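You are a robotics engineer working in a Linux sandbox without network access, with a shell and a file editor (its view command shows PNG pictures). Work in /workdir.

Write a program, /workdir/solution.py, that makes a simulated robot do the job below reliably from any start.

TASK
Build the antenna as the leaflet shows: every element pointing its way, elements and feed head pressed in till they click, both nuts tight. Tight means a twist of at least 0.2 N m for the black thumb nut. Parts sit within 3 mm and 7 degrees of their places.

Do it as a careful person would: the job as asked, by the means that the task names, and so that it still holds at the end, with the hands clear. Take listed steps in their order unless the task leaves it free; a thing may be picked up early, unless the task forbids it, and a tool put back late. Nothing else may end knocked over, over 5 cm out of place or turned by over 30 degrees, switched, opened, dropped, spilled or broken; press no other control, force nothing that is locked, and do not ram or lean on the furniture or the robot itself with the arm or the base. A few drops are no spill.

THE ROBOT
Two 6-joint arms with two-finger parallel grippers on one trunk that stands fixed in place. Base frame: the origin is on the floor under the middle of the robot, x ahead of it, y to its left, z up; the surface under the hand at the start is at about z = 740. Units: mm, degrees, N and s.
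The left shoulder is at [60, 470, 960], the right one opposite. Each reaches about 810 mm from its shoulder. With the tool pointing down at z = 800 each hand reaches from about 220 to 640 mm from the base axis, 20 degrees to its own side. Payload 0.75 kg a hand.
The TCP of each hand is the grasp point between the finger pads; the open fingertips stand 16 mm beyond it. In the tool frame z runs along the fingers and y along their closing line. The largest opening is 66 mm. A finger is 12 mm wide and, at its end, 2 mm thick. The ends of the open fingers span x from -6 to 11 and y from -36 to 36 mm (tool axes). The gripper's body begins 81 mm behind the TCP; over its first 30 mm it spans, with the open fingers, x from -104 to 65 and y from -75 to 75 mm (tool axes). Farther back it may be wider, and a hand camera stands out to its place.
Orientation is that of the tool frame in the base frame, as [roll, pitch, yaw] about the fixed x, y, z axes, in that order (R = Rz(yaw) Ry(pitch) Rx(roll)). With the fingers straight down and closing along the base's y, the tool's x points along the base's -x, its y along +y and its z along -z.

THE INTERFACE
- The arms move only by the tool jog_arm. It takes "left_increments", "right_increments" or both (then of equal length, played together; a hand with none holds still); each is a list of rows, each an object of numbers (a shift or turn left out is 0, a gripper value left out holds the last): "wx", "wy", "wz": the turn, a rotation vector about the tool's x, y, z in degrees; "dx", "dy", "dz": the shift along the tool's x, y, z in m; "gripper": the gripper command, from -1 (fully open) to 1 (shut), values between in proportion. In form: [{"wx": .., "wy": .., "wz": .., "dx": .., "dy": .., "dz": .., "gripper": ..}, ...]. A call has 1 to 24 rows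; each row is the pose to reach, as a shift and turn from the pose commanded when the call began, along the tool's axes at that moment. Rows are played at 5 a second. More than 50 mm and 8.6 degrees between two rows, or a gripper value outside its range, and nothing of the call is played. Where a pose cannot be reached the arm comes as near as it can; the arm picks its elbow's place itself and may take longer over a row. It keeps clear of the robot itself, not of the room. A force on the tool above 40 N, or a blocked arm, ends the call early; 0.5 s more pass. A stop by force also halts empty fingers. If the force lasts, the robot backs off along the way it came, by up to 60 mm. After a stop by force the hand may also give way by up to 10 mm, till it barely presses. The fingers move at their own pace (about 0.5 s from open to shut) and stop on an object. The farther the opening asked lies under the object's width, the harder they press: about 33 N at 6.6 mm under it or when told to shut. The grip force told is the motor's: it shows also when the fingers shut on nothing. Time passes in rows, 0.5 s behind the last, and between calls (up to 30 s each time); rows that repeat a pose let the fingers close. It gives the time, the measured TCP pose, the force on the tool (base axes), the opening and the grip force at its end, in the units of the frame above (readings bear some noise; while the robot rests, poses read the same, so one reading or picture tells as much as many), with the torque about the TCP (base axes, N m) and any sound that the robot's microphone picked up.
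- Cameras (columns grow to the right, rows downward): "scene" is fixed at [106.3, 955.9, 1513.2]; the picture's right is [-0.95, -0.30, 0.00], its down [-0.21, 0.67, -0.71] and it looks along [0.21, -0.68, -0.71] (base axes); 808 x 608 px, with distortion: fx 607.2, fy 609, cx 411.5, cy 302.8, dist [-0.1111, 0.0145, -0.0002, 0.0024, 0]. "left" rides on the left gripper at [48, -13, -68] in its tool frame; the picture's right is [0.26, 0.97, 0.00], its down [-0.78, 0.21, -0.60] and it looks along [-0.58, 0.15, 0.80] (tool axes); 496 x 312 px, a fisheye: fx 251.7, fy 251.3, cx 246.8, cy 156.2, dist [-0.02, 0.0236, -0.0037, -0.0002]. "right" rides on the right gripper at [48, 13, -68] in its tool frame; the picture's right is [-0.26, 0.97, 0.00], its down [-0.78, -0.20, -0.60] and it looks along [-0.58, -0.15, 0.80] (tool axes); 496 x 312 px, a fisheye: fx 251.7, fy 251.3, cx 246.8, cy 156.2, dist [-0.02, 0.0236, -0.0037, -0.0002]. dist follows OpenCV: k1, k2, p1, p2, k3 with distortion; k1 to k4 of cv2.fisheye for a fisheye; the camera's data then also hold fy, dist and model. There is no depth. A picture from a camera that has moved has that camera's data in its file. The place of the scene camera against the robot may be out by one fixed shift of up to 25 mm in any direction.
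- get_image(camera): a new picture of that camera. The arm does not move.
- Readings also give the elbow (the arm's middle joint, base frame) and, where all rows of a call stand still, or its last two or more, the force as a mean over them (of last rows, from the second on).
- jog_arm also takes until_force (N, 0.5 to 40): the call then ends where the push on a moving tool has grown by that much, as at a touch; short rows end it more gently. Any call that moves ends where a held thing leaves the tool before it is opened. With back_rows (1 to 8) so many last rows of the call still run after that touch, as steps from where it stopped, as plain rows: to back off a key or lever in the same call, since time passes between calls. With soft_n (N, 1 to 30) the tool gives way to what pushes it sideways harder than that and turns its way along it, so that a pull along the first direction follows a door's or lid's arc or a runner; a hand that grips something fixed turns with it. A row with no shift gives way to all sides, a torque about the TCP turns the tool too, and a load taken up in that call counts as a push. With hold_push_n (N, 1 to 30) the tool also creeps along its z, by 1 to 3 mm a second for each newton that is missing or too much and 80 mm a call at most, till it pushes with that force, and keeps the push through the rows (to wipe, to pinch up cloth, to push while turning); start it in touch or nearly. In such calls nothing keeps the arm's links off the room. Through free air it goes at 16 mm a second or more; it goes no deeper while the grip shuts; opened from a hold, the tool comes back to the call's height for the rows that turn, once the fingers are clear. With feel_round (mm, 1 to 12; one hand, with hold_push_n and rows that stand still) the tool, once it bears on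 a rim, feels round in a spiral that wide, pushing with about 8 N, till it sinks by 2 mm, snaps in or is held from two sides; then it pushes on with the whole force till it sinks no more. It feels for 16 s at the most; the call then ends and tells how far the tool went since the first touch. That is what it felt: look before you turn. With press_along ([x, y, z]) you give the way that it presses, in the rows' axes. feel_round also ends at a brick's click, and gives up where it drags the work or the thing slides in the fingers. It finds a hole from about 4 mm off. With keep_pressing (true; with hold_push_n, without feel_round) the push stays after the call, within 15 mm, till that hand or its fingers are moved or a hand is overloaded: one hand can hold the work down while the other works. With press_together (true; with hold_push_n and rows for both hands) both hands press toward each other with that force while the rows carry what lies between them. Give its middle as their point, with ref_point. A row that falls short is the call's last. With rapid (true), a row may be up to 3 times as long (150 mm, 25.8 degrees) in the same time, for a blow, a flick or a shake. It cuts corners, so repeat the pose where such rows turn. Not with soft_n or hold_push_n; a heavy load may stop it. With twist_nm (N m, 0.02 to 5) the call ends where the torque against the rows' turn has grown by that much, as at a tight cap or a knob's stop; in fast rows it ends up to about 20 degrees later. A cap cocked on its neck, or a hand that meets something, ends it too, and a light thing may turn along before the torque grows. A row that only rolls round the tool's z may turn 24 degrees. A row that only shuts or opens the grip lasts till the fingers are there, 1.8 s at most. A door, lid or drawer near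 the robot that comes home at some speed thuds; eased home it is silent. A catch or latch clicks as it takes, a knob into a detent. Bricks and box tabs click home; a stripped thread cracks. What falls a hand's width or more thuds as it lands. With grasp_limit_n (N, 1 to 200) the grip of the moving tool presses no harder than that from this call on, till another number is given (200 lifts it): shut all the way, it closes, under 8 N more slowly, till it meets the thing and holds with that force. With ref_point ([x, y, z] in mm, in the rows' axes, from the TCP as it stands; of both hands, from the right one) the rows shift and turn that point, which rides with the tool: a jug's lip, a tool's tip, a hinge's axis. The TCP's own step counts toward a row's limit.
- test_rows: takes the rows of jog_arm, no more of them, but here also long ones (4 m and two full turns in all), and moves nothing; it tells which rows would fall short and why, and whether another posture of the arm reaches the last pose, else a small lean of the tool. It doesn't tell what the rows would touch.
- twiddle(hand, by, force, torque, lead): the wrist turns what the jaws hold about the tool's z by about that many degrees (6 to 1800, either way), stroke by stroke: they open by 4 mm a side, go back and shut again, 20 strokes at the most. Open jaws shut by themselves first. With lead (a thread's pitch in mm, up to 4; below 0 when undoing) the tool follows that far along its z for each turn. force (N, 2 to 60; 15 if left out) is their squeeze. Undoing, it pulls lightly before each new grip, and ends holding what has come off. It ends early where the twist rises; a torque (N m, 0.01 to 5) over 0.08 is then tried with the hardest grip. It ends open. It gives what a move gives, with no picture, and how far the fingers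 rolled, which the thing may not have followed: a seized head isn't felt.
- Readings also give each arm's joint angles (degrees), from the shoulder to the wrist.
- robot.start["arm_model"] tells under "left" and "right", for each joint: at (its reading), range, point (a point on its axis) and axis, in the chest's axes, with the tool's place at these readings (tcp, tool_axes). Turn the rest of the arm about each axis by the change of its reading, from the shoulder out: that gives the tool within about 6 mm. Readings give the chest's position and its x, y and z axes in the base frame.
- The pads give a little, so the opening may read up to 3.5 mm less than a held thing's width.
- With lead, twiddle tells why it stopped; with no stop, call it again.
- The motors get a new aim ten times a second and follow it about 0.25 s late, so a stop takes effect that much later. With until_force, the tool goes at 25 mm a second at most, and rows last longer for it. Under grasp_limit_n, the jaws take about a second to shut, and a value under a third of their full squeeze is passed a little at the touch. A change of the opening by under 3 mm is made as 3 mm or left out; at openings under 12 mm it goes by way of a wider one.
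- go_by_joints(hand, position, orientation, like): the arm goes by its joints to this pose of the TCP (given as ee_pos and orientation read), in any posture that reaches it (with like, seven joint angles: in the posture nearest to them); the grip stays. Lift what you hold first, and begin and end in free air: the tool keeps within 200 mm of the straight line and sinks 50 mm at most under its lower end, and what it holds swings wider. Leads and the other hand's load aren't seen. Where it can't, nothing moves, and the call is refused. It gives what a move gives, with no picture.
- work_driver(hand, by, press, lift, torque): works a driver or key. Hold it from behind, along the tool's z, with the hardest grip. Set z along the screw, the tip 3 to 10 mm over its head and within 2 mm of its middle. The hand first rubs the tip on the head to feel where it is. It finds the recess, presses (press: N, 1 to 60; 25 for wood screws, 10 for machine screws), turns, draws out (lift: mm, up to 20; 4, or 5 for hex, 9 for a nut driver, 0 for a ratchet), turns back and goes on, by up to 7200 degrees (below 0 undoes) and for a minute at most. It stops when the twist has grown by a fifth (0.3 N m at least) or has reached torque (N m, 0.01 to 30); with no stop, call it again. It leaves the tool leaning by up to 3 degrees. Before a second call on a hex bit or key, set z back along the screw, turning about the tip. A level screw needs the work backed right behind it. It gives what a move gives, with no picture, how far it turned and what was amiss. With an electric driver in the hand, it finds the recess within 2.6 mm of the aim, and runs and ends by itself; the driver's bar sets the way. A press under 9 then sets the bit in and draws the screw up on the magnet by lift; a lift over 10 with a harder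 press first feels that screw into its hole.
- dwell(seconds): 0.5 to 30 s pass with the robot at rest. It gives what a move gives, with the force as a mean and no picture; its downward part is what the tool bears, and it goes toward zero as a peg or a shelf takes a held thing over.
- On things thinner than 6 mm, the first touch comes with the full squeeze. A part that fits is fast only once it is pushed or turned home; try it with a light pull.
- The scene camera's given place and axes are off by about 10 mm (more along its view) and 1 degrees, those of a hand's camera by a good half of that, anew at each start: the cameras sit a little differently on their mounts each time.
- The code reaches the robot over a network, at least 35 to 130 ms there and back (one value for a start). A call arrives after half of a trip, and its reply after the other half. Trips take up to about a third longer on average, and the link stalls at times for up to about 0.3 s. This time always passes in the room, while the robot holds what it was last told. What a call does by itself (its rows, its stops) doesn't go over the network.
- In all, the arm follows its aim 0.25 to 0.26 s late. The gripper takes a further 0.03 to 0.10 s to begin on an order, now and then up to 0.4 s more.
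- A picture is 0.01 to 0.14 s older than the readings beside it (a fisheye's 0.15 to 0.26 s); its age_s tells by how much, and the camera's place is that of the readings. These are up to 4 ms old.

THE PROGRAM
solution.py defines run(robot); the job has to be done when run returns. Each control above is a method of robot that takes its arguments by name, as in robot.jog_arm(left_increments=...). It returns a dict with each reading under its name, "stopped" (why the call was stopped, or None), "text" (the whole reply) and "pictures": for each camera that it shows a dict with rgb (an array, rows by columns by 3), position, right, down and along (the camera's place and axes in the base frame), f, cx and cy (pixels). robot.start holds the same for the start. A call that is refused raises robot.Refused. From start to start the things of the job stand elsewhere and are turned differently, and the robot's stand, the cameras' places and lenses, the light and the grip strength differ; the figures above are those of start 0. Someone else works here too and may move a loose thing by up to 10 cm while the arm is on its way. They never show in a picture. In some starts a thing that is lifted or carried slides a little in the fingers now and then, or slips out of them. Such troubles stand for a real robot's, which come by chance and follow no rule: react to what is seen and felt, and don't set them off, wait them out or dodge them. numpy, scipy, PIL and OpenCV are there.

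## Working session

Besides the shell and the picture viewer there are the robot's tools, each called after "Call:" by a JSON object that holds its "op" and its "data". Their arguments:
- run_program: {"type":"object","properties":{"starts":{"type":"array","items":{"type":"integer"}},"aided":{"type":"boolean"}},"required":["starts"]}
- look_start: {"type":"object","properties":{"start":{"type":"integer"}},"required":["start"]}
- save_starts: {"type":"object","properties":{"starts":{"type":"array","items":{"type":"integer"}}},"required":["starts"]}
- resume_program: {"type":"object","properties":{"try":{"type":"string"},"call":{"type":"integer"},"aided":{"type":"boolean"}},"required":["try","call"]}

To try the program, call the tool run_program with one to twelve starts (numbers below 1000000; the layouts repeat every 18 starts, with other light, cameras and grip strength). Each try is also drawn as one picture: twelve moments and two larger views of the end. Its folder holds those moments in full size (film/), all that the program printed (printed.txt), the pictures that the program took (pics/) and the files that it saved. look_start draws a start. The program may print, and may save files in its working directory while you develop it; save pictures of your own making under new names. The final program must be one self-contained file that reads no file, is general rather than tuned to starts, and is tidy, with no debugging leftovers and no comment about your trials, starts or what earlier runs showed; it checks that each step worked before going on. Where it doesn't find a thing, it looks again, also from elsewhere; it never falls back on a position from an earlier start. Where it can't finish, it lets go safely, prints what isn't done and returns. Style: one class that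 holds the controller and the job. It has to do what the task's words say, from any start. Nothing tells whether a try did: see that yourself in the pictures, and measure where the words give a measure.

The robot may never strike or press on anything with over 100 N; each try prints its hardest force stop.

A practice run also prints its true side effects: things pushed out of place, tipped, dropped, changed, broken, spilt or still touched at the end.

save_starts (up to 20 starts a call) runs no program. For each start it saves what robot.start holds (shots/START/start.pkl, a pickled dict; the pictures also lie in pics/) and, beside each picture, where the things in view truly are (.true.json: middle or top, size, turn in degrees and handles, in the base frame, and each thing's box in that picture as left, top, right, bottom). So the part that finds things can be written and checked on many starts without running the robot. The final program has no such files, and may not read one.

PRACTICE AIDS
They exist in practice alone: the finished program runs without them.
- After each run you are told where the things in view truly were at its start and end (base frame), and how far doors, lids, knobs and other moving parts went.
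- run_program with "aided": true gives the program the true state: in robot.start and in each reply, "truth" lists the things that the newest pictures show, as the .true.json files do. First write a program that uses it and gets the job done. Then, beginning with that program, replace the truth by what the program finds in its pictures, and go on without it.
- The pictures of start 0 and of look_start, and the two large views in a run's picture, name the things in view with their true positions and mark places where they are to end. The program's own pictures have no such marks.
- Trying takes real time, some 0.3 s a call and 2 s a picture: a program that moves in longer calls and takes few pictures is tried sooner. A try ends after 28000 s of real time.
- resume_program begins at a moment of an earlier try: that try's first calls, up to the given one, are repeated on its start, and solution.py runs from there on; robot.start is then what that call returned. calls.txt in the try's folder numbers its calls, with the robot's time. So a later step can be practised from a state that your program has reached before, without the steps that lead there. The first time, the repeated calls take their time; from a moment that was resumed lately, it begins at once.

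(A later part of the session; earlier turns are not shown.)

```bash
cd /workdir; cat src/k_skill.py
```

```text
    # ------------------------------------------------------------ handling parts

    def grip(self, arm, thing, grasp):
        """Shuts the fingers, unless they would get but an edge of a part and flick it away, and checks that they have it.
        The pads set it straight but for their own plane."""
        held = grasp['pose'] @ to_pose(to_step(inv(thing.pose @ grasp['pose']) @ arm.pose) * [1, 0, 1, 0, 1, 0])
        if distance(thing.shape, apply(held, box((-3, 0, 3), (0,), np.arange(-14.5, 0, 3)))).min() < 0:
            self.set_fingers(arm, SHUT)
        else:
            self.shun(thing, grasp, 4)
        if not grasp['width'] - 4.5 < arm.opening < grasp['width'] + 3.5:
            self.set_fingers(arm, max(arm.opening + 4, grasp['width'] + GAPE))
            self.line(arm, arm.pose @ move(z=-STANDOFF))
            self.other(arm).examined = 0
            raise RuntimeError(f'the {arm.name} hand missed the {thing.name}')
        arm.load, arm.grasp, grasp['pose'], arm.misses, arm.examined, self.snapped = thing, grasp, held, 0, 0, False

    def release(self, arm):
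        """Opens the fingers a little and draws the hand back."""
        arm.load = None
        self.set_fingers(arm, arm.grasp['width'] + GAPE)
        self.line(arm, arm.pose @ move(z=-STANDOFF))

    def check_load(self, arm):
        if arm.load and arm.opening < arm.grasp['width'] - 4.8 - .2 * max(0, arm.grasp['width'] - 8):
            thing, arm.load = arm.load, None
            self.lose(thing)
            raise RuntimeError(f'the {thing.name} slipped out of the {arm.name} hand')

    def close_in(self, arm, thing, grasp):
        """Brings the open fingers round a part."""
        goal, thing.plainness = thing.pose @ grasp['pose'], 0.
        self.line(arm, goal @ move(z=-20), grasp['width'] + GAPE)
        self.settle(arm, goal @ move(z=-20), [1.5, 1.5, 2.5, 1.5, 1.5, 1.5])
        self.line(arm, goal @ move(z=-1), pace=6)
        self.settle(arm, goal, [1, 1, .7, 1.5, 1.5, 1.5])

    @staticmethod
    def ways_out(thing, start, points):
        """Ways for a hand that starts at a pose to raise a part: straight up, or after drawing it from under something.
        The long boom may have to be swung round under that thing before it can be drawn out."""
        along = unit(thing.pose[:3, np.ptp(thing.shape.corners, axis=0).argmax()] * [1, 1, 0] + 1e-6)
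        draws = [(0, 0, course) for course in [*apply(turn('z', np.arange(0, 360, 30)), along), -start[:3, 2]]]
        roof = points[distance(thing.shape, apply(inv(move(z=40) @ thing.pose), points)) < 0]
        if thing.kind == 'upper boom' and len(roof):
            draws += itertools.product((25, 50), range(-64, 65, 6), (along, -along))
        pivot = move(*(roof.mean(0) if len(roof) else start[:3, 3]))
        yield [move(z=STANDOFF) @ start]
        for up, length, (first, swing, course) in itertools.product((7, 16, 30), (25, 50, 90, 140, 170, 220), draws):
            about = pivot @ turn('z', swing) @ inv(pivot)
            raised, begun, drawn = move(*np.outer(course, (0, first, first + length))) @ move(z=up) @ start
            yield [raised, *[begun, about @ begun] * (swing != 0), about @ drawn, move(z=STANDOFF) @ about @ drawn]

    def way_out(self, arm, thing, start, width):
        """The best way to raise a part: out of a hole or off a stud, then from under what is above it. None if none is free."""
        points, hand = self.nearby(arm, thing, thing.pose), hand_shape(arm.side, round(width))
        free = next((up for up in range(0, 80, 4) if clearance(thing.shape, move(z=up) @ thing.pose, points, 0) > -2), 0)
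        ways, held = list(self.ways_out(thing, move(z=free) @ start, points)), inv(start) @ thing.pose

        def trouble(index):
            corners = np.array([move(z=free) @ start, *ways[index], move(z=60) @ ways[index][-1]])
            cost = strain(arm, corners[1:-1], width).max() / 3
            if cost == np.inf or abs(np.diff(solve_joints(arm.side, corners @ inv(TIP)), axis=0)).max() > 150:
                return np.inf
            for a, b in list(zip(corners, corners[1:]))[::-1]:
                for pose in between(a, b, np.linspace(1, 0, int(np.dot(gap(a, b), (1, 3)) / 7) + 1, False)):
                    needed = min(6, np.dot(gap(corners[0], pose), (1, 3)) / 4 - 4)
                    lack = max(0, needed - min(clearance(hand, pose, points, 6), clearance(thing.shape, pose @ held, points, 6)))
                    cost += lack ** 2 / 20
                    if lack > 7:
                        return np.inf
            return cost
        index = cheapest(np.array([gap(start, way[-1])[0] / 60 for way in ways]), trouble, len(ways))[1]
        return None if index is None else ways[index]

    def lift_out(self, arm):
        for pose in self.way_out(arm, arm.load, arm.pose, arm.opening) or [move(z=STANDOFF) @ arm.pose]:
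            self.line(arm, pose, pace=8)
        self.check_load(arm)

    def unplug(self, arm, view=None):
        """Draws a part's peg out of its hole, set upright lest it jam. A rack that no longer shows as it did in a view
        has come along, and is set down again."""
        def sight(view):
            return seek(view, rack.shape, rack.pose, 24, [3, 3, 1, 1, 1, 3], self.screens(rack))
        thing, start = arm.load, arm.pose
        peg, tilt = apply(thing.pose, (0, 0, -16)), np.degrees(np.cross(thing.pose[:3, 2], (0, 0, 1)))
        rack = next((rack for rack in self.things if rack.kind in ('rack', 'holder')
                     and distance(rack.shape, apply(inv(rack.pose), [peg])) < 0), None)
        before = rack and view and sight(view)
        self.line(arm, move(*peg) @ to_pose(np.r_[0, 0, 0, tilt / max(1, norm(tilt) / 3)]) @ move(*-peg) @ start)
        self.lift_out(arm)
        after = before and before.count > 30 and sight(self.look(arm))
        if after and after.count > 30 and after.score < before.score - .3:
            self.line(arm, start, pace=4)
            self.release(arm)
            raise RuntimeError(f'the {thing.name} has jammed in its {rack.kind}')

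    @staticmethod
    def shun(thing, grasp, cost, far=12, turned=25):
        """Makes a grasp, and those like it, less attractive."""
        thing.grasps['cost'] += cost * (np.array(gap(thing.grasps['pose'], grasp['pose'])).T < (far, turned)).all(1)

    def pick(self, arm, thing, grasp, stance):
        """Picks a part up, unless it turns out to lie otherwise than was thought."""
        self.tried, like = (thing, grasp), thing.pose @ stance['pose']
        if grasp['cost'] < 12 and not self.way_out(arm, thing, like, grasp['width']):
            return self.shun(thing, grasp, 12, 30, 40)
        middle = (like[:3, 3] + apply(thing.pose, thing.shape.middle if thing.kind == 'upper boom' else (0, 0, 0))) / 2
        views = self.look_at([arm], middle, 190, like @ turn('x', 20 * arm.side), thing)
        if views and not self.confirm(thing, views):
            return
        pose = thing.pose @ stance['pose'] @ move(z=-STANDOFF)
        wide = min(self.room(arm, pose, self.surroundings(arm), OPEN), body_room(arm, pose[None], OPEN)[0] - 15) > 8
        self.park(self.other(arm))
        self.travel(arm, pose, OPEN if wide else stance['width'] + GAPE)
        views.append(self.look(arm))
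        if self.confirm(thing, views):
            self.close_in(arm, thing, stance)
            self.grip(arm, thing, grasp)
            if thing.kind in ('element', 'feed head') and thing.pose[2, 2] > .97:
                self.unplug(arm, views[-1])
            else:
                self.lift_out(arm)
            if stance['width'] > grasp['width']:
                self.examine(arm)

    def hand_over(self, giver, grasp):
        """Passes a part to the other hand, unless it turns out to sit otherwise than was thought."""
        thing, taker, self.tried = giver.load, self.other(giver), (giver.load, grasp)
        pose = self.meeting(giver, thing, giver.grasp, grasp, self.surroundings(giver, hands=False))[1]
        if pose is None:
            raise RuntimeError(f'the hands find no room to pass the {thing.name}')
        if max(gap(pose, thing.pose)) > 3:
            self.park(taker)
            self.travel(giver, pose @ giver.grasp['pose'])
            self.check_load(giver)
        self.travel(taker, thing.pose @ grasp['pose'] @ move(z=-STANDOFF), min(OPEN, grasp['width'] + 35))
        if self.measure_load(giver, self.look(taker)):
            self.close_in(taker, thing, grasp)
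            self.grip(taker, thing, grasp)
            self.release(giver)
            self.park(giver)
            self.check_load(taker)

    def fetch(self, thing, goals, mounting=True):
        """Gets a part into a hand that can set it at one of the goals. Gives that arm and that goal."""
        self.empty_hands(thing)
        for _ in range(12):
            if thing.pose is None:
                self.search(thing)
            route, holder = self.route(thing, goals, mounting), self.holder(thing)
            if not route.holds:
                if not (mounting and (self.relocate(thing, lambda: self.route(thing, goals).cost) or self.poke(thing))):
                    break
            elif not holder:
                self.pick(route.holds[0][0], thing, route.holds[0][1], route.stance)
            elif len(route.holds) > 1:
                self.hand_over(holder, route.holds[1][1])
            else:
                return holder, route.goal
        if mounting and not self.holder(thing):     # what was taken for the part may be something else
            self.lose(thing)
            thing.last_seen = None
        raise RuntimeError(f'the {thing.name} cannot be brought to its place')

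    def poke(self, thing):
        """Shoves a part that is out of reach nearer, with a long element for a stick. Tells whether there was a way to."""
        shove = not self.holder(thing) and self.best_shove(thing)
        if not shove:
            return False
        self.empty_hands()
        sticks = [other for other in self.things if other.kind == 'element' and other.loose and other.pose is not None]
        best = Record(cost=HOPELESS, stick=None)
        for stick, arm in itertools.product([stick for stick in sticks if stick is not thing][:4], self.arms):
            costs, check = self.taking(arm, stick, stick.grasps)
            cost, index = cheapest(costs + 20 * (1 - stick.grasps['pose'][:, 0, 2]), lambda k: check(k)[0]
                                   + self.sweeping(arm, stick, stick.grasps[k], shove)[0], 20)
            if cost < best.cost:
                best = Record(cost=cost, stick=stick, arm=arm, grasp=stick.grasps[index].copy(), stance=check(index)[1])
        if best.stick:
            self.pick(best.arm, best.stick, best.grasp, best.stance)
            if best.arm.load:
                self.push_along(best.arm, shove)
        return bool(best.stick)

    def push_along(self, arm, shove):
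        self.examine(arm)
        path = self.sweeping(arm, arm.load, arm.grasp, shove)[1]
        if path is None:
            raise RuntimeError(f'the stick has shifted in the {arm.name} hand')
        self.travel(arm, path[0])
        self.check_load(arm)
        shove.thing.pose = shove.pose
        for pose in path[1:]:
            self.line(arm, pose, pace=6)
        self.empty_hands()
        self.lose(shove.thing)
        self.search(shove.thing)

    def free_places(self, thing):
        """Poses in which a part may be laid on the bench; first those that are handy and need little tilting."""
        holder, ways = self.holder(thing), thing.resting
        if holder:
            ways = np.concatenate([ways, [np.eye(4), placed(DOWN @ inv(holder.grasp['pose']), 0)]])
        x, y, yaw = (axis.ravel() for axis in np.meshgrid(np.arange(-215, 120, 45), np.arange(-600, 300, 50), np.arange(0, 360, 45)))
        spots = self.boom.pose @ move(x, y, FLOOR) @ turn('z', yaw + 22 * (y % 100 > 0))
        poses = (spots[:, None] @ move(*-thing.shape.middle * [1, 1, 0]) @ ways).reshape(-1, 4, 4)
        poses = move(z=-headroom(thing.shape, poses)) @ poses
        for rest in self.things:
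            if (rest.kind, thing.kind) == ('rest', 'upper boom'):
                spots = rest.pose @ move(0, np.arange(-40, 41, 20), 10) @ turn('z', np.array([[0], [180]]))
                poses = np.concatenate([poses, (spots[:, :, None] @ move(*-thing.shape.middle) @ thing.resting).reshape(-1, 4, 4)])
        poses = poses[self.vacant(apply(poses, thing.shape.corners[::5]), ()).all(1)]
        middles = apply(poses, thing.shape.middle)
        costs = norm(middles[:, :2] - (340, 80), axis=1) + 8 * np.maximum(middles[:, 2] - TABLE, 20)
        costs += 4 * angle_between(poses[:, 2, :3], thing.pose[2, :3]) * (holder is None) + self.dice.uniform(0, 250, len(poses))
        points = self.surroundings(self.arms[0], thing, hands=False)
        low, room = points[points[:, 2] < TABLE + 50], 8 if thing.kind == 'upper boom' else 20
        return (pose for pose in poses[np.argsort(costs)]
                if clearance(thing.shape, pose, low[low[:, 2] > TABLE + headroom(thing.shape, pose) + 2], room) >= room
                and not self.roofing(thing, pose, points))

    def relocate(self, thing, prospect=float, bound=HOPELESS):
        """Lays a part down elsewhere, if there is a place for which prospect() gives a cost under a bound."""
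        def with_drops(poses):
            return (move(z=np.array([2.5, 7, 14]))[:, None] @ poses).reshape(-1, 4, 4)
        places, options, holder, pose = self.free_places(thing), [], self.holder(thing), thing.pose
        for _ in range(40):
            goals = np.array(list(itertools.islice(places, 8)))
            if len(options) > 3 or not len(goals):
                break
            route = self.route(thing, with_drops(goals), False)
            if route.holds:
                thing.pose = self.bedded(thing, route.goal, 20)
                if holder:
                    holder.load = None
                cost = prospect()
                options += [(route.cost + cost, thing.pose)] * bool(cost < bound)
                thing.pose = pose
                if holder:
                    holder.load = thing
        if options:
            self.lay_down(*self.fetch(thing, with_drops(min(options, key=lambda option: option[0])[1]), False))
        return bool(options)

    def empty_hands(self, apart=None):
        for arm in self.arms:
            if arm.load and arm.load is not apart and not self.relocate(arm.load):
                raise RuntimeError(f'the {arm.name} hand finds no place to lay its part down')

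    def lay_down(self, arm, goal):
        pose = goal @ arm.grasp['pose']
        self.park(self.other(arm))
        self.travel(arm, move(z=25) @ pose)
        self.check_load(arm)
        self.line(arm, move(z=2) @ pose, pace=6)
        self.settle(arm, pose, [4, 4, .8, 2, 2, 3])
        thing = arm.load
        self.release(arm)
        thing.pose = self.bedded(thing, goal, 20)

    # ------------------------------------------------------------ mounting parts

    def aim(self, arm, step, twist, height, tolerances=(.5, .5, 2.2, 1.2, 1.2, 1.2)):
        """Holds a part at a height above its place. twist: which of its like ways round it is to take.
        Gives the pose that the part is to have, as the hand's camera sees it."""
        thing = arm.load
        foot = (0, thing.shape.middle[1], thing.shape.corners[:, 2].min())
        self.park(self.other(arm))
        self.travel(arm, move(z=height + 14) @ step.base.pose @ step.place @ twist @ arm.grasp['pose'])
        for above in (height + 4, height):
            self.check_load(arm)
            view = self.look(arm)
            if not self.measure_load(arm, view):
                raise RuntimeError(f'the {thing.name} has shifted in the {arm.name} hand')
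            site = self.site(view, step)
            pose = move(z=above) @ site @ twist @ arm.grasp['pose']
            self.line(arm, pose, pace=5)
            self.settle(arm, pose, tolerances, apply(inv(twist @ arm.grasp['pose']), foot))
        return site

    def feel_in(self, arm, force):
        """Lowers a part with a force, feeling round for its hole or its stud."""
        down = -arm.tool[2, :3]
        self.line(arm, move(z=-1) @ arm.pose)
        if not self.jog(arm, np.zeros((5, 6)), hold_push_n=force, press_along=down.tolist(), feel_round=3)['stopped']:
            self.jog(arm, np.outer((2, 4, 6, 8), np.r_[down, 0, 0, 0]), until_force=.5)     # a stop sets the command back
        arm.lead = SAG

    def press(self, arm, forces):
        """Presses straight down with one force after the other, until something is heard to snap in."""
        for last, force in zip((3, *forces), forces):
            if self.snapped or self.bear(arm, arm.joints, np.linspace(last, force, 4)[[1, 2, 3, 3]], until_force=38):
                break
        self.bear(arm, arm.joints, [-1])

    @staticmethod
    def offset(site, thing):
        """How far a part is beside a place, and how far above it."""
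        middle = thing.shape.middle * [0, 1, 0]
        x, y, z = apply(inv(site) @ thing.pose, middle) - middle
        return np.hypot(x, y), z

    def give_up_try(self, arm, withdraw, trouble):
        self.check_load(arm)
        arm.misses += 1
        withdraw(arm)
        self.examine(arm)
        raise RuntimeError(f'the {arm.load.name} {trouble}')

    def plug_in(self, arm, step, twist):
        """Presses an element or the feed head into its square hole until it snaps."""
        thing = arm.load
        peg = -thing.shape.corners[:, 2].min() - step.place[2, 3]
        site = self.aim(arm, step, twist, peg + HOVER)
        self.snapped = False
        self.feel_in(arm, 12)
        beside, above = self.offset(site, thing)
        entered = above < peg - 1.5 and beside < (5.5 if above < peg - 5.5 else 3.5)
        if entered:
            self.press(arm, (16, 26))
        sunk = peg - min(above, self.offset(site, thing)[1])
        if not self.snapped and not (entered and (6 if thing.kind == 'element' else 3) < sunk < peg + 6):
            self.give_up_try(arm, self.unplug, 'did not go into its hole')
        self.release(arm)
        thing.pose = site @ twist
        if not self.snapped:
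            self.thumb(arm, thing)
        if not self.snapped:
            raise RuntimeError(f'the {thing.name} did not snap in')

    def thumb(self, arm, thing):
        """Presses on the top of a part with the shut fingers, which hold more than their grip on it does."""
        pose = thing.pose @ arm.grasp['pose']
        corner = np.clip(-20 * pose[2, 0], -4.5, 4.5)       # where a leaning fingertip touches
        pose = placed(pose, apply(thing.pose, (0, 0, thing.shape.corners[:, 2].max()))) @ move(-corner)
        self.line(arm, move(z=14) @ pose, SHUT)
        self.settle(arm, move(z=10) @ pose, [.7, .7, 2, 2, 2, 3])
        self.line(arm, move(z=1) @ pose, pace=4)
        self.press(arm, (8, 16, 26, 33, 36))
        self.line(arm, move(z=10) @ pose, pace=6)
        self.line(arm, arm.pose @ move(z=-STANDOFF), arm.grasp['width'] + GAPE)

    @staticmethod
    def over_stud(step, thing):
        """The height above its place at which a part just clears the stud."""
        return BOOM_TOP + STUD_TOP + HOVER - thing.shape.corners[:, 2].min() - (step.base.pose @ step.place)[2, 3]

    def slip_on(self, arm, step, twist):
        """Lowers a spacer or a nut over its stud, or the upper boom over both."""
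        thing = arm.load
        height = self.over_stud(step, thing)
        site = self.aim(arm, step, twist, height, (.5, .5, 2, .4, 1, .15) if thing.kind == 'upper boom' else (.5, .5, 2.2, 1.2, 1.2, 3))
        for _ in range(4):
            self.feel_in(arm, 9)
            beside, above = self.offset(site, thing)
            if beside > 4.5 or above < step.proud - 4:
                break
            if above < step.proud + 2.5:
                return self.release(arm)
            self.line(arm, move(z=above + 1.5) @ site @ twist @ arm.grasp['pose'])
        self.give_up_try(arm, self.lift_out, 'did not go on')

    def stroke(self, seat):
        """The arm that can turn a nut farthest in one stroke, and the poses of its hand along that stroke, a row apart.
        Upright, the hand turns about the wrist's axis; where that is out of reach, it leans and swings round the nut."""
        options = []
        for arm, tilt in itertools.product(self.arms, range(-32, 33, 8)):
            poses = (seat @ turn('z', -np.arange(0, 540, 7.5)) @ move(z=3 + abs(tilt) / 15) @ DOWN
                     @ turn('y', tilt) @ move(0 if tilt else TIP[0, 3], 0, 5))
            joints = solve_joints(arm.side, poses @ inv(TIP))
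            for first, count in itertools.product(range(48), range(7, 24, 2)):
                some = joints[first:first + count]
                if leeway(some).min() > 3 and abs(np.diff(some, axis=0)).max() < 20:
                    cost = abs(tilt) / 4 - count + 2 * crowding(leeway(some).min(), 3, 15)
                    options.append((cost, arm, poses[first:first + count]))
        if not options:
            raise RuntimeError('neither hand can turn the nut')
        return min(options, key=lambda option: option[0])[1:]

    def wring(self, arm, path, idle):
        """Turns a seated nut on in small steps, to well beyond the twist that is asked for. Tells whether it got tight.
        idle: the twist that is read while the nut runs freely."""
        twists = [0.]
        for change in np.diff(path[:5], axis=0).repeat(3, 0) / 3:
            if twists[-1] < 1.5 * TIGHT:
                self.follow(arm, (arm.joints + change)[None])
                twists.append(self.reply[arm.name + '_moment'][2] - idle)
        return max(twists) > 1.1 * TIGHT

    def tighten(self, step):
        """Screws a nut down stroke by stroke, bearing lightly on it, until it is seen to be down and felt to be tight."""
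        nut, seat = step.thing, step.base.pose @ step.place
        arm, poses = self.stroke(seat)
        path, idling, seated, tight = solve_joints(arm.side, poses @ inv(TIP)), [], False, False
        self.park(self.other(arm))
        self.travel(arm, poses[0] @ move(z=-STANDOFF), NUT_WIDTH + 20)
        self.line(arm, poses[0])
        for _ in range(int(THREAD * 60 / len(poses)) + 8):
            self.settle(arm, poses[0], [1.2, 1.2, 2, 2, 2, 5])
            self.set_fingers(arm, SHUT)
            gone = arm.opening < NUT_WIDTH - 5
            if seated:
                seated, tight = False, self.wring(arm, path, np.median(idling or [.06]))
            elif not gone:
                seated = self.bear(arm, path[1:] - path[0] + arm.joints, [4], twist_nm=.15)
                idling += [self.reply[arm.name + '_moment'][2]] * (not seated)
            self.set_fingers(arm, NUT_WIDTH + 20)
            self.follow(arm, path[gap(poses, arm.pose)[1].argmin()::-1])
            if tight:
                nut.pose = fit([self.look(arm)], nut.shape, seat, [1, 1, 3, 1, 1, 1], self.screens(nut), (6, 4, 2, 1.5)).pose
                tight = self.offset(seat, nut)[1] < 1.6
            if tight or gone:
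                break
        self.line(arm, arm.pose @ move(z=-STANDOFF))
        if gone:
            nut.loose = True
            self.lose(nut)
        if gone or not tight:
            raise RuntimeError('the nut has come off its stud' if gone else 'the nut is not tight')
```

```bash
cd /workdir; cat src/f_find.py; cat dev/off.py; cat dev/t4.py
```

```text
# ---------------------------------------------------------------- pictures: finding things

BRIGHTNESS = {'metal': 1.15, 'white': 1.4, 'bright white': 2.1}
TINTS = dict(red=(-14, 13, .3), orange=(14, 41, .3), brass=(32, 60, .33), wood=(26, 54, .17), yellow=(47, 86, .22),
             green=(100, 170, .27), blue=(199, 235, .42), purple=(241, 293, .27))     # hues from and to, least saturation


def make_view(picture):
    """gain makes the bench top's colour (1, 1, 1); mask holds the depth from which each pixel is hidden."""
    image = picture['rgb'].astype(np.float32)
    return Record(image=image, dist=np.array(picture['dist']), focal=np.array([picture['f'], picture['fy']]),
                  centre=np.array([picture['cx'], picture['cy']]), gain=1 / np.median(image[:70].reshape(-1, 3), 0),
                  mask=np.full(image.shape[:2], 1e9, np.float32))


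def find_mount(view, width):
    """The camera's true seat in the grip frame, from a view of the open fingers posed at its nominal seat."""
    fingers, camera, tries = finger_outline(width), view.pose, []
    for depth in range(-18, 19, 6):
        point = camera[:3, 2] * depth
        swing = slide(view, fingers, move(*point), 60, step=3)[1]
        start = move(*apply(camera @ swing @ inv(camera), point))
        tries.append(fit([view], fingers, np.eye(4), [6, 6, 6, .3, .3, .3], start=start, reaches=(8, 5, 3, 2)))
    best = max(tries, key=lambda result: result.score)
    return inv(best.pose) @ camera, best.score


def finger_mask(view, mount, width):
    """The depth at which each line of sight of a hand's camera meets that hand's fingers."""
    height, breadth = view.mask.shape
    pixels = np.stack(np.meshgrid(np.arange(0, breadth, 2), np.arange(0, height, 2)), -1).reshape(-1, 2) + .5
    fingers = make_shape([(finger_solid(side, width, depths), 'black') for side in (1, -1) for depths in ((0, 53), (53, 63, 80))],
                         spacing=50)
    depth = 1e3 * entry(fingers, mount[:3, 3], apply(mount, rays(view, pixels) * 1e3), .6)
    depth = cv2.erode(depth.reshape(height // 2, -1).astype(np.float32), np.ones((3, 3)))
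    return cv2.resize(depth, (breadth, height), interpolation=cv2.INTER_NEAREST)


def painted(view, paint, colours):
    """Which of these colours of a view may be the given paint."""
    grey = (colours * view.gain * [.88, 1, 1.14]).astype(np.float32)
    hue, saturation, value = np.moveaxis(cv2.cvtColor(grey.reshape(-1, 1, 3), cv2.COLOR_RGB2HSV).reshape(grey.shape), -1, 0)
    if paint in BRIGHTNESS:
        return (saturation < .2) & (value > BRIGHTNESS[paint])
    if paint == 'black':
        return value < .68
    low, high, least = TINTS[paint]
    return ((hue - low) % 360 < high - low) & (saturation > least) & (value > .45)


def blobs(view, paint, screens=()):
    """The lines of sight to the patches of a paint that lie beside the screens, and the angles (radians) that they span."""
    area = (painted(view, paint, view.image) & (view.mask > 1e3)).astype(np.uint8)
    rows, columns = np.nonzero(area)
    area[rows, columns] = in_sight(view, rays(view, np.c_[columns, rows]) * 900, screens)
    if paint not in HUES:
        area = cv2.morphologyEx(binary_fill_holes(area).astype(np.uint8), cv2.MORPH_OPEN,
                                cv2.getStructuringElement(cv2.MORPH_ELLIPSE, (7, 7)))
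    _, _, stats, middles = cv2.connectedComponentsWithStats(area)
    keep = stats[1:, 4] > 4
    return rays(view, middles[1:][keep]) @ view.pose[:3, :3].T, np.sqrt(stats[1:, 4][keep]) / view.focal[0]


def at_height(eye, courses, height):
    return eye + courses * (height - eye[..., 2:]) / np.minimum(courses[..., 2:], -1e-3)


def band_pose(views, height, wanted, screens=()):
    """The level pose of a boom that explains most patches of the bands' colours, and how many of its bands show."""
    points, colours = [np.zeros((0, 3))], []
    for view, (index, colour) in itertools.product(views, enumerate(COLOURS)):
        found = at_height(view.pose[:3, 3], blobs(view, colour, screens)[0], height - 3)
        found = found[abs(found[:, 0] - 450) < 350]
        points.append(found)
        colours += [index] * len(found)
    points, colours = np.vstack(points)[:, :2], np.array(colours, int)
    few = np.unique(np.c_[(points / 8).round(), colours], axis=0, return_index=True)[1]
    first, second = (index.ravel() for index in np.meshgrid(few, few))
    course, best = points[first] - points[second], (0., np.eye(4))
    for a, b in itertools.combinations(range(len(BANDS)), 2):
        span = BANDS[a, 1] - BANDS[b, 1]
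        pairs = (colours[first] == a // 2) & (colours[second] == b // 2) & (abs(norm(course, axis=1) - span) < 6)
        poses = (move(*points[first[pairs]].T, height) @ turn('z', np.degrees(np.arctan2(*(course[pairs] * [-1, 1]).T)))
                 @ move(*-BANDS[a]))
        poses = poses[wanted(poses)]
        if span > 80 and len(poses):
            bands = apply(poses, BANDS)[..., :2]
            scores = sum(np.exp(-(norm(bands[:, k, None] - points[colours == k // 2], axis=-1).min(1, initial=99) / 6) ** 2)
                         for k in range(len(BANDS)))
            best = max(best, (scores.max(), poses[scores.argmax()]), key=lambda pair: pair[0])
    return best[::-1]


def plan_view(views, area, height, screens):
    """The directions of the edges in a map of the bench at one height, with cells of 2 mm."""
    cells = np.stack(np.meshgrid(np.arange(*area[0], 2.), np.arange(*area[1], 2.), height, indexing='ij'), -1)[:, :, 0]
    total, weights = 0, 1e-30
    for view in views:
        ahead = apply(inv(view.pose), cells.reshape(-1, 3))
        weight = in_sight(view, ahead, screens) * (100 * (view.pose[2, 3] - height) / (ahead ** 2).sum(1)) ** 6
        weight = weight.reshape(cells.shape[:2] + (1,))
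        total = total + weight * view.gain * sample(view.image, project(view, ahead.reshape(cells.shape)))
        weights = weights + weight
    known = cv2.erode((weights > 1e-20).astype(np.uint8), np.ones((7, 7)))[..., None]
    return Record(cells=cells, slopes=np.gradient(cv2.GaussianBlur(total / weights, (0, 0), .8), axis=(0, 1)) * known)


def outline_poses(plan, shape, yaws, count):
    """The level poses at which the edges of a shape at its height zero suit a map best."""
    edges = shape.edges[(abs(shape.edges[:, [2, 5]]).max(1) < .1) & (shape.edges[:, 19] >= 0)]
    points = np.vstack([np.linspace(edge[[0, 1, 2, 12, 13, 14]], edge[[3, 4, 5, 12, 13, 14]],
                                    2 + int(norm(edge[:3] - edge[3:6]) / 2)) for edge in edges])
    slopes = [slope @ -edges[0, 15:18] for slope in plan.slopes]
    slopes = (slopes / (np.hypot(*slopes) + .04)).astype(np.float32)
    size, scores = int(shape.radius / 2) + 2, []
    for yaw in yaws:
        cells = tuple((apply(turn('z', yaw), points[:, :3])[:, :2] / 2).round().astype(int).T + size)
        kernels = np.zeros((2, 2 * size + 1, 2 * size + 1), np.float32)
        for kernel, normals in zip(kernels, unit(apply(turn('z', yaw), points[:, 3:])[:, :2]).T):
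            np.add.at(kernel, cells, normals / len(points))
        scores.append(sum(cv2.filter2D(slope, -1, kernel, borderType=cv2.BORDER_CONSTANT)
                          for slope, kernel in zip(slopes, kernels)))
    turns, scores, poses = np.argmax(scores, 0), np.max(scores, 0), []
    for _ in range(count):
        cell = np.unravel_index(scores.argmax(), scores.shape)
        poses.append(move(*plan.cells[cell]) @ turn('z', yaws[turns[cell]]))
        scores[norm(plan.cells - plan.cells[cell], axis=-1) < 20] = -1
    return poses


def meeting_points(views, paint, screens, wanted, highest):
    """Where lines of sight to patches of a paint meet; with a single view, where they reach the bench."""
    found = [(view.pose[:3, 3], course, span, index) for index, view in enumerate(views)
             for course, span in zip(*blobs(view, paint, screens))]
    if not found:
        return []
    eyes, courses, spans, owners = map(np.array, zip(*found))
    heights = TABLE + np.r_[9, 6:highest:3]
    points = np.stack([at_height(eyes, courses, height) for height in heights], 1)
    size = spans[:, None] * norm(points - eyes[:, None], axis=-1)
    ray, level = np.nonzero((size > 13) & (size < 42) & wanted(points))
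    points, used = points[ray, level], np.unique(ray)
    if not len(used):
        return []
    agree = np.exp(-(norm(np.cross(points[:, None] - eyes[used], courses[used]), axis=-1) / 5) ** 2)
    result = []
    while len(result) < 12:
        support = sum(agree[:, owners[used] == owner].max(1) for owner in set(owners[used]))
        best = (support * np.where(level == 0, 1, .85)).argmax()
        if support[best] < min(1.4, .9 * len(views)):
            break
        result.append(points[best])
        taken = agree[best] > .1
        agree[:, taken] = 0
        agree[np.isin(ray, used[taken])] = 0
    return result


def nearest_views(views, point, screens, count):
    """The nearest views that show a part around a point. The point itself may be hidden, as in a stud."""
    seeing = [view for view in views
              if in_sight(view, apply(inv(view.pose), [point + 8 * unit(view.pose[:3, 3] - point)]), screens)[0]]
    return sorted(seeing, key=lambda view: norm(view.pose[:3, 3] - point))[:count]


def paint_share(views, points, paint, screens):
    """For each point, the share of the views seeing it that show the paint there."""
    hits, seen = .1, .25
    for view in views:
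        ahead = apply(inv(view.pose), points.reshape(-1, 3))
        visible = in_sight(view, ahead, screens)
        hits = hits + (visible & painted(view, paint, sample(view.image, project(view, ahead))))
        seen = seen + visible
    return (hits / seen).reshape(points.shape[:-1])


def rod_poses(views, thing, hub, screens):
    """Poses of an element with its hub at a point: for the likeliest ways of its rod, each way that its peg may point."""
    end, slopes = thing.shape.corners[:, 0].max(), np.r_[-60:-12:4, -12:33:3, 33:70:4]
    poses = (move(*hub) @ turn('z', np.arange(0, 360, 2.))[:, None] @ turn('y', slopes)).reshape(-1, 4, 4)
    poses = poses[apply(poses, [end, 0, 0])[:, 2] > TABLE - 2]
    left, rod, right = (paint_share(views, apply(poses, np.linspace([18, y, 0], [end - 17, y, 0], 4)), 'metal', screens).mean(1)
                        for y in (11, 0, -11))
    cap = paint_share(views, apply(poses, [end - 6, 0, 0]), thing.paint, screens)
    scores, best = rod - (left + right) / 4 + cap - .3 * abs(poses[:, 2, 0]), []
    least = scores.max() - .4
    while len(best) < 4 and scores.max() > least:
        best.append(scores.argmax())
        scores[angle_between(poses[:, :3, 0], poses[best[-1], :3, 0]) < 15] = -1
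    return (poses[best, None] @ turn('x', np.arange(0, 360, 45.))).reshape(-1, 4, 4)


def slipped_poses(views, thing, pinch, screens, count=6):
    """The poses, of those into which a part can slide or swing in a pinch, that suit the paints in the views best."""
    angle, x, z = (axis.ravel() for axis in np.meshgrid(range(-90, 91, 5), range(-21, 22, 3), range(-9, 10, 3)))
    poses = pinch @ turn('y', angle) @ move(x, 0, z) @ inv(pinch) @ thing.pose
    scores = -abs(angle) / 400 - np.hypot(x, z) / 150 - 9 * (distance(thing.shape, apply(inv(poses), pinch[:3, 3])) > 2)
    for points, paint in thing.shape.patches:
        scores += paint_share(views, apply(poses, points), paint, screens).mean(1) * (.5 if paint == 'metal' else 1)
    best = []
    for _ in range(count):
        best.append(scores.argmax())
        scores[(abs(angle - angle[best[-1]]) < 8) & (np.hypot(x - x[best[-1]], z - z[best[-1]]) < 5)] = -9
    return poses[best]


def unrolled(thing, pose):
    """Of the poses that look much like a given one, that which is nearest to how a part was thought to be; in a stack."""
    poses = pose @ inv(thing.alike)
    return poses[gap(poses, thing.pose)[1].argmin(), None]


def merit(result):
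    """Counts the edges that a fit explains against those that it leaves unexplained."""
    return (result.good - .45).sum()


def clearly_best(expected, other):
    better = merit(other) > merit(expected) + 2 + .05 * expected.count and other.count > expected.count / 3
    return other if better else expected


def best_fit(views, shape, guesses, spread, screens, reach=4):
    """The best fit from any of the guesses that keeps above the bench."""
    screens = screens_before(views, apply(guesses, shape.cloud).reshape(-1, 3), screens)
    tries = [fit(views, shape, guess, spread, screens, (reach, reach / 2)) for guess in guesses if headroom(shape, guess) > -9]
    tries = [fit(views, shape, result.pose, spread, screens, (3, 2, 1.5)) for result in sorted(tries, key=merit)[-4:]]
    return max((result for result in tries if result.count > 8 and headroom(shape, result.pose) > -6), key=merit,
               default=Record(pose=guesses[0], score=0., count=0, good=np.zeros(0)))


def find_part(views, thing, point, screens):
    """The best fit of a small part around a point."""
    views = nearest_views(views, point, screens, 4)
    if views and thing.kind == 'element':
        guesses = rod_poses(views, thing, point, screens)
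    else:
        two_ways = thing.kind != 'spacer'
        upright = turn('z', np.arange(0, 90 if thing.kind == 'feed head' else 1, 18.))
        lying = turn('z', np.arange(0, 360 if two_ways else 180, 20.)) @ turn('x', 90)
        ends = np.concatenate([upright, turn('z', np.arange(0, 360, 60.)) @ turn('x', 28)])
        guesses = move(*point) @ np.concatenate([ends, lying] + [ends @ turn('x', 180)] * two_ways)
        guesses = move(z=np.clip(-headroom(thing.shape, guesses), 0, 7)) @ guesses
    return best_fit(views, thing.shape, guesses, [5, 5, 5, 8, 8, 8], screens)

from devrun import *
import glob
def rdir(run): return glob.glob(f'/workdir/runs/{run}*')[0]
def load(run,n=None):
    d=rdir(run); n=n or max(int(os.path.basename(p)[:-4]) for p in glob.glob(d+'/ck/*.pkl'))
    return restore(Antenna.__new__(Antenna),f'{d}/ck/{n}.pkl')
def mk(c,d,repose=False):
    v=Record(**d); v.image=v.image.astype('f4'); v.mask=np.full(v.image.shape[:2],1e9,'f4'); P=v.pose; c.pose_view(v)
    if not repose: v.pose=P
    return v
def view(c,run,n,repose=False): return mk(c,pickle.load(open(f'{rdir(run)}/views/{n}.pkl','rb')),repose)
def sviews(c,run): return [mk(c,d) for d in pickle.load(open(rdir(run)+'/survey.pkl','rb'))]
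def at(c,v):
    for n,P in v.things:
        if n<len(c.things): c.things[n].pose=P
def over(c,v,s=2,things=None):
    im=canvas(v,s)
    for t in things or c.things:
        if t.pose is not None and t.number: draw(im,v,t.shape,t.pose,c.screens(t),pitch=3)
    return im
from devrun import *
STOP=int(open('/workdir/dev/stop.txt').read())
def run(robot):
    c,resumed=begin(robot)
    try:
        if STOP==0: c.survey(); return
        c.steps=c.steps[:STOP]
        if not resumed: return c.build()
        for step in c.steps:
            if not step.done and not c.attempt(c.carry_out,step): break
        c.stand_down(); say('undone',[s.part.name for s in c.steps if not s.done])
    except Exception: say(traceback.format_exc())
```

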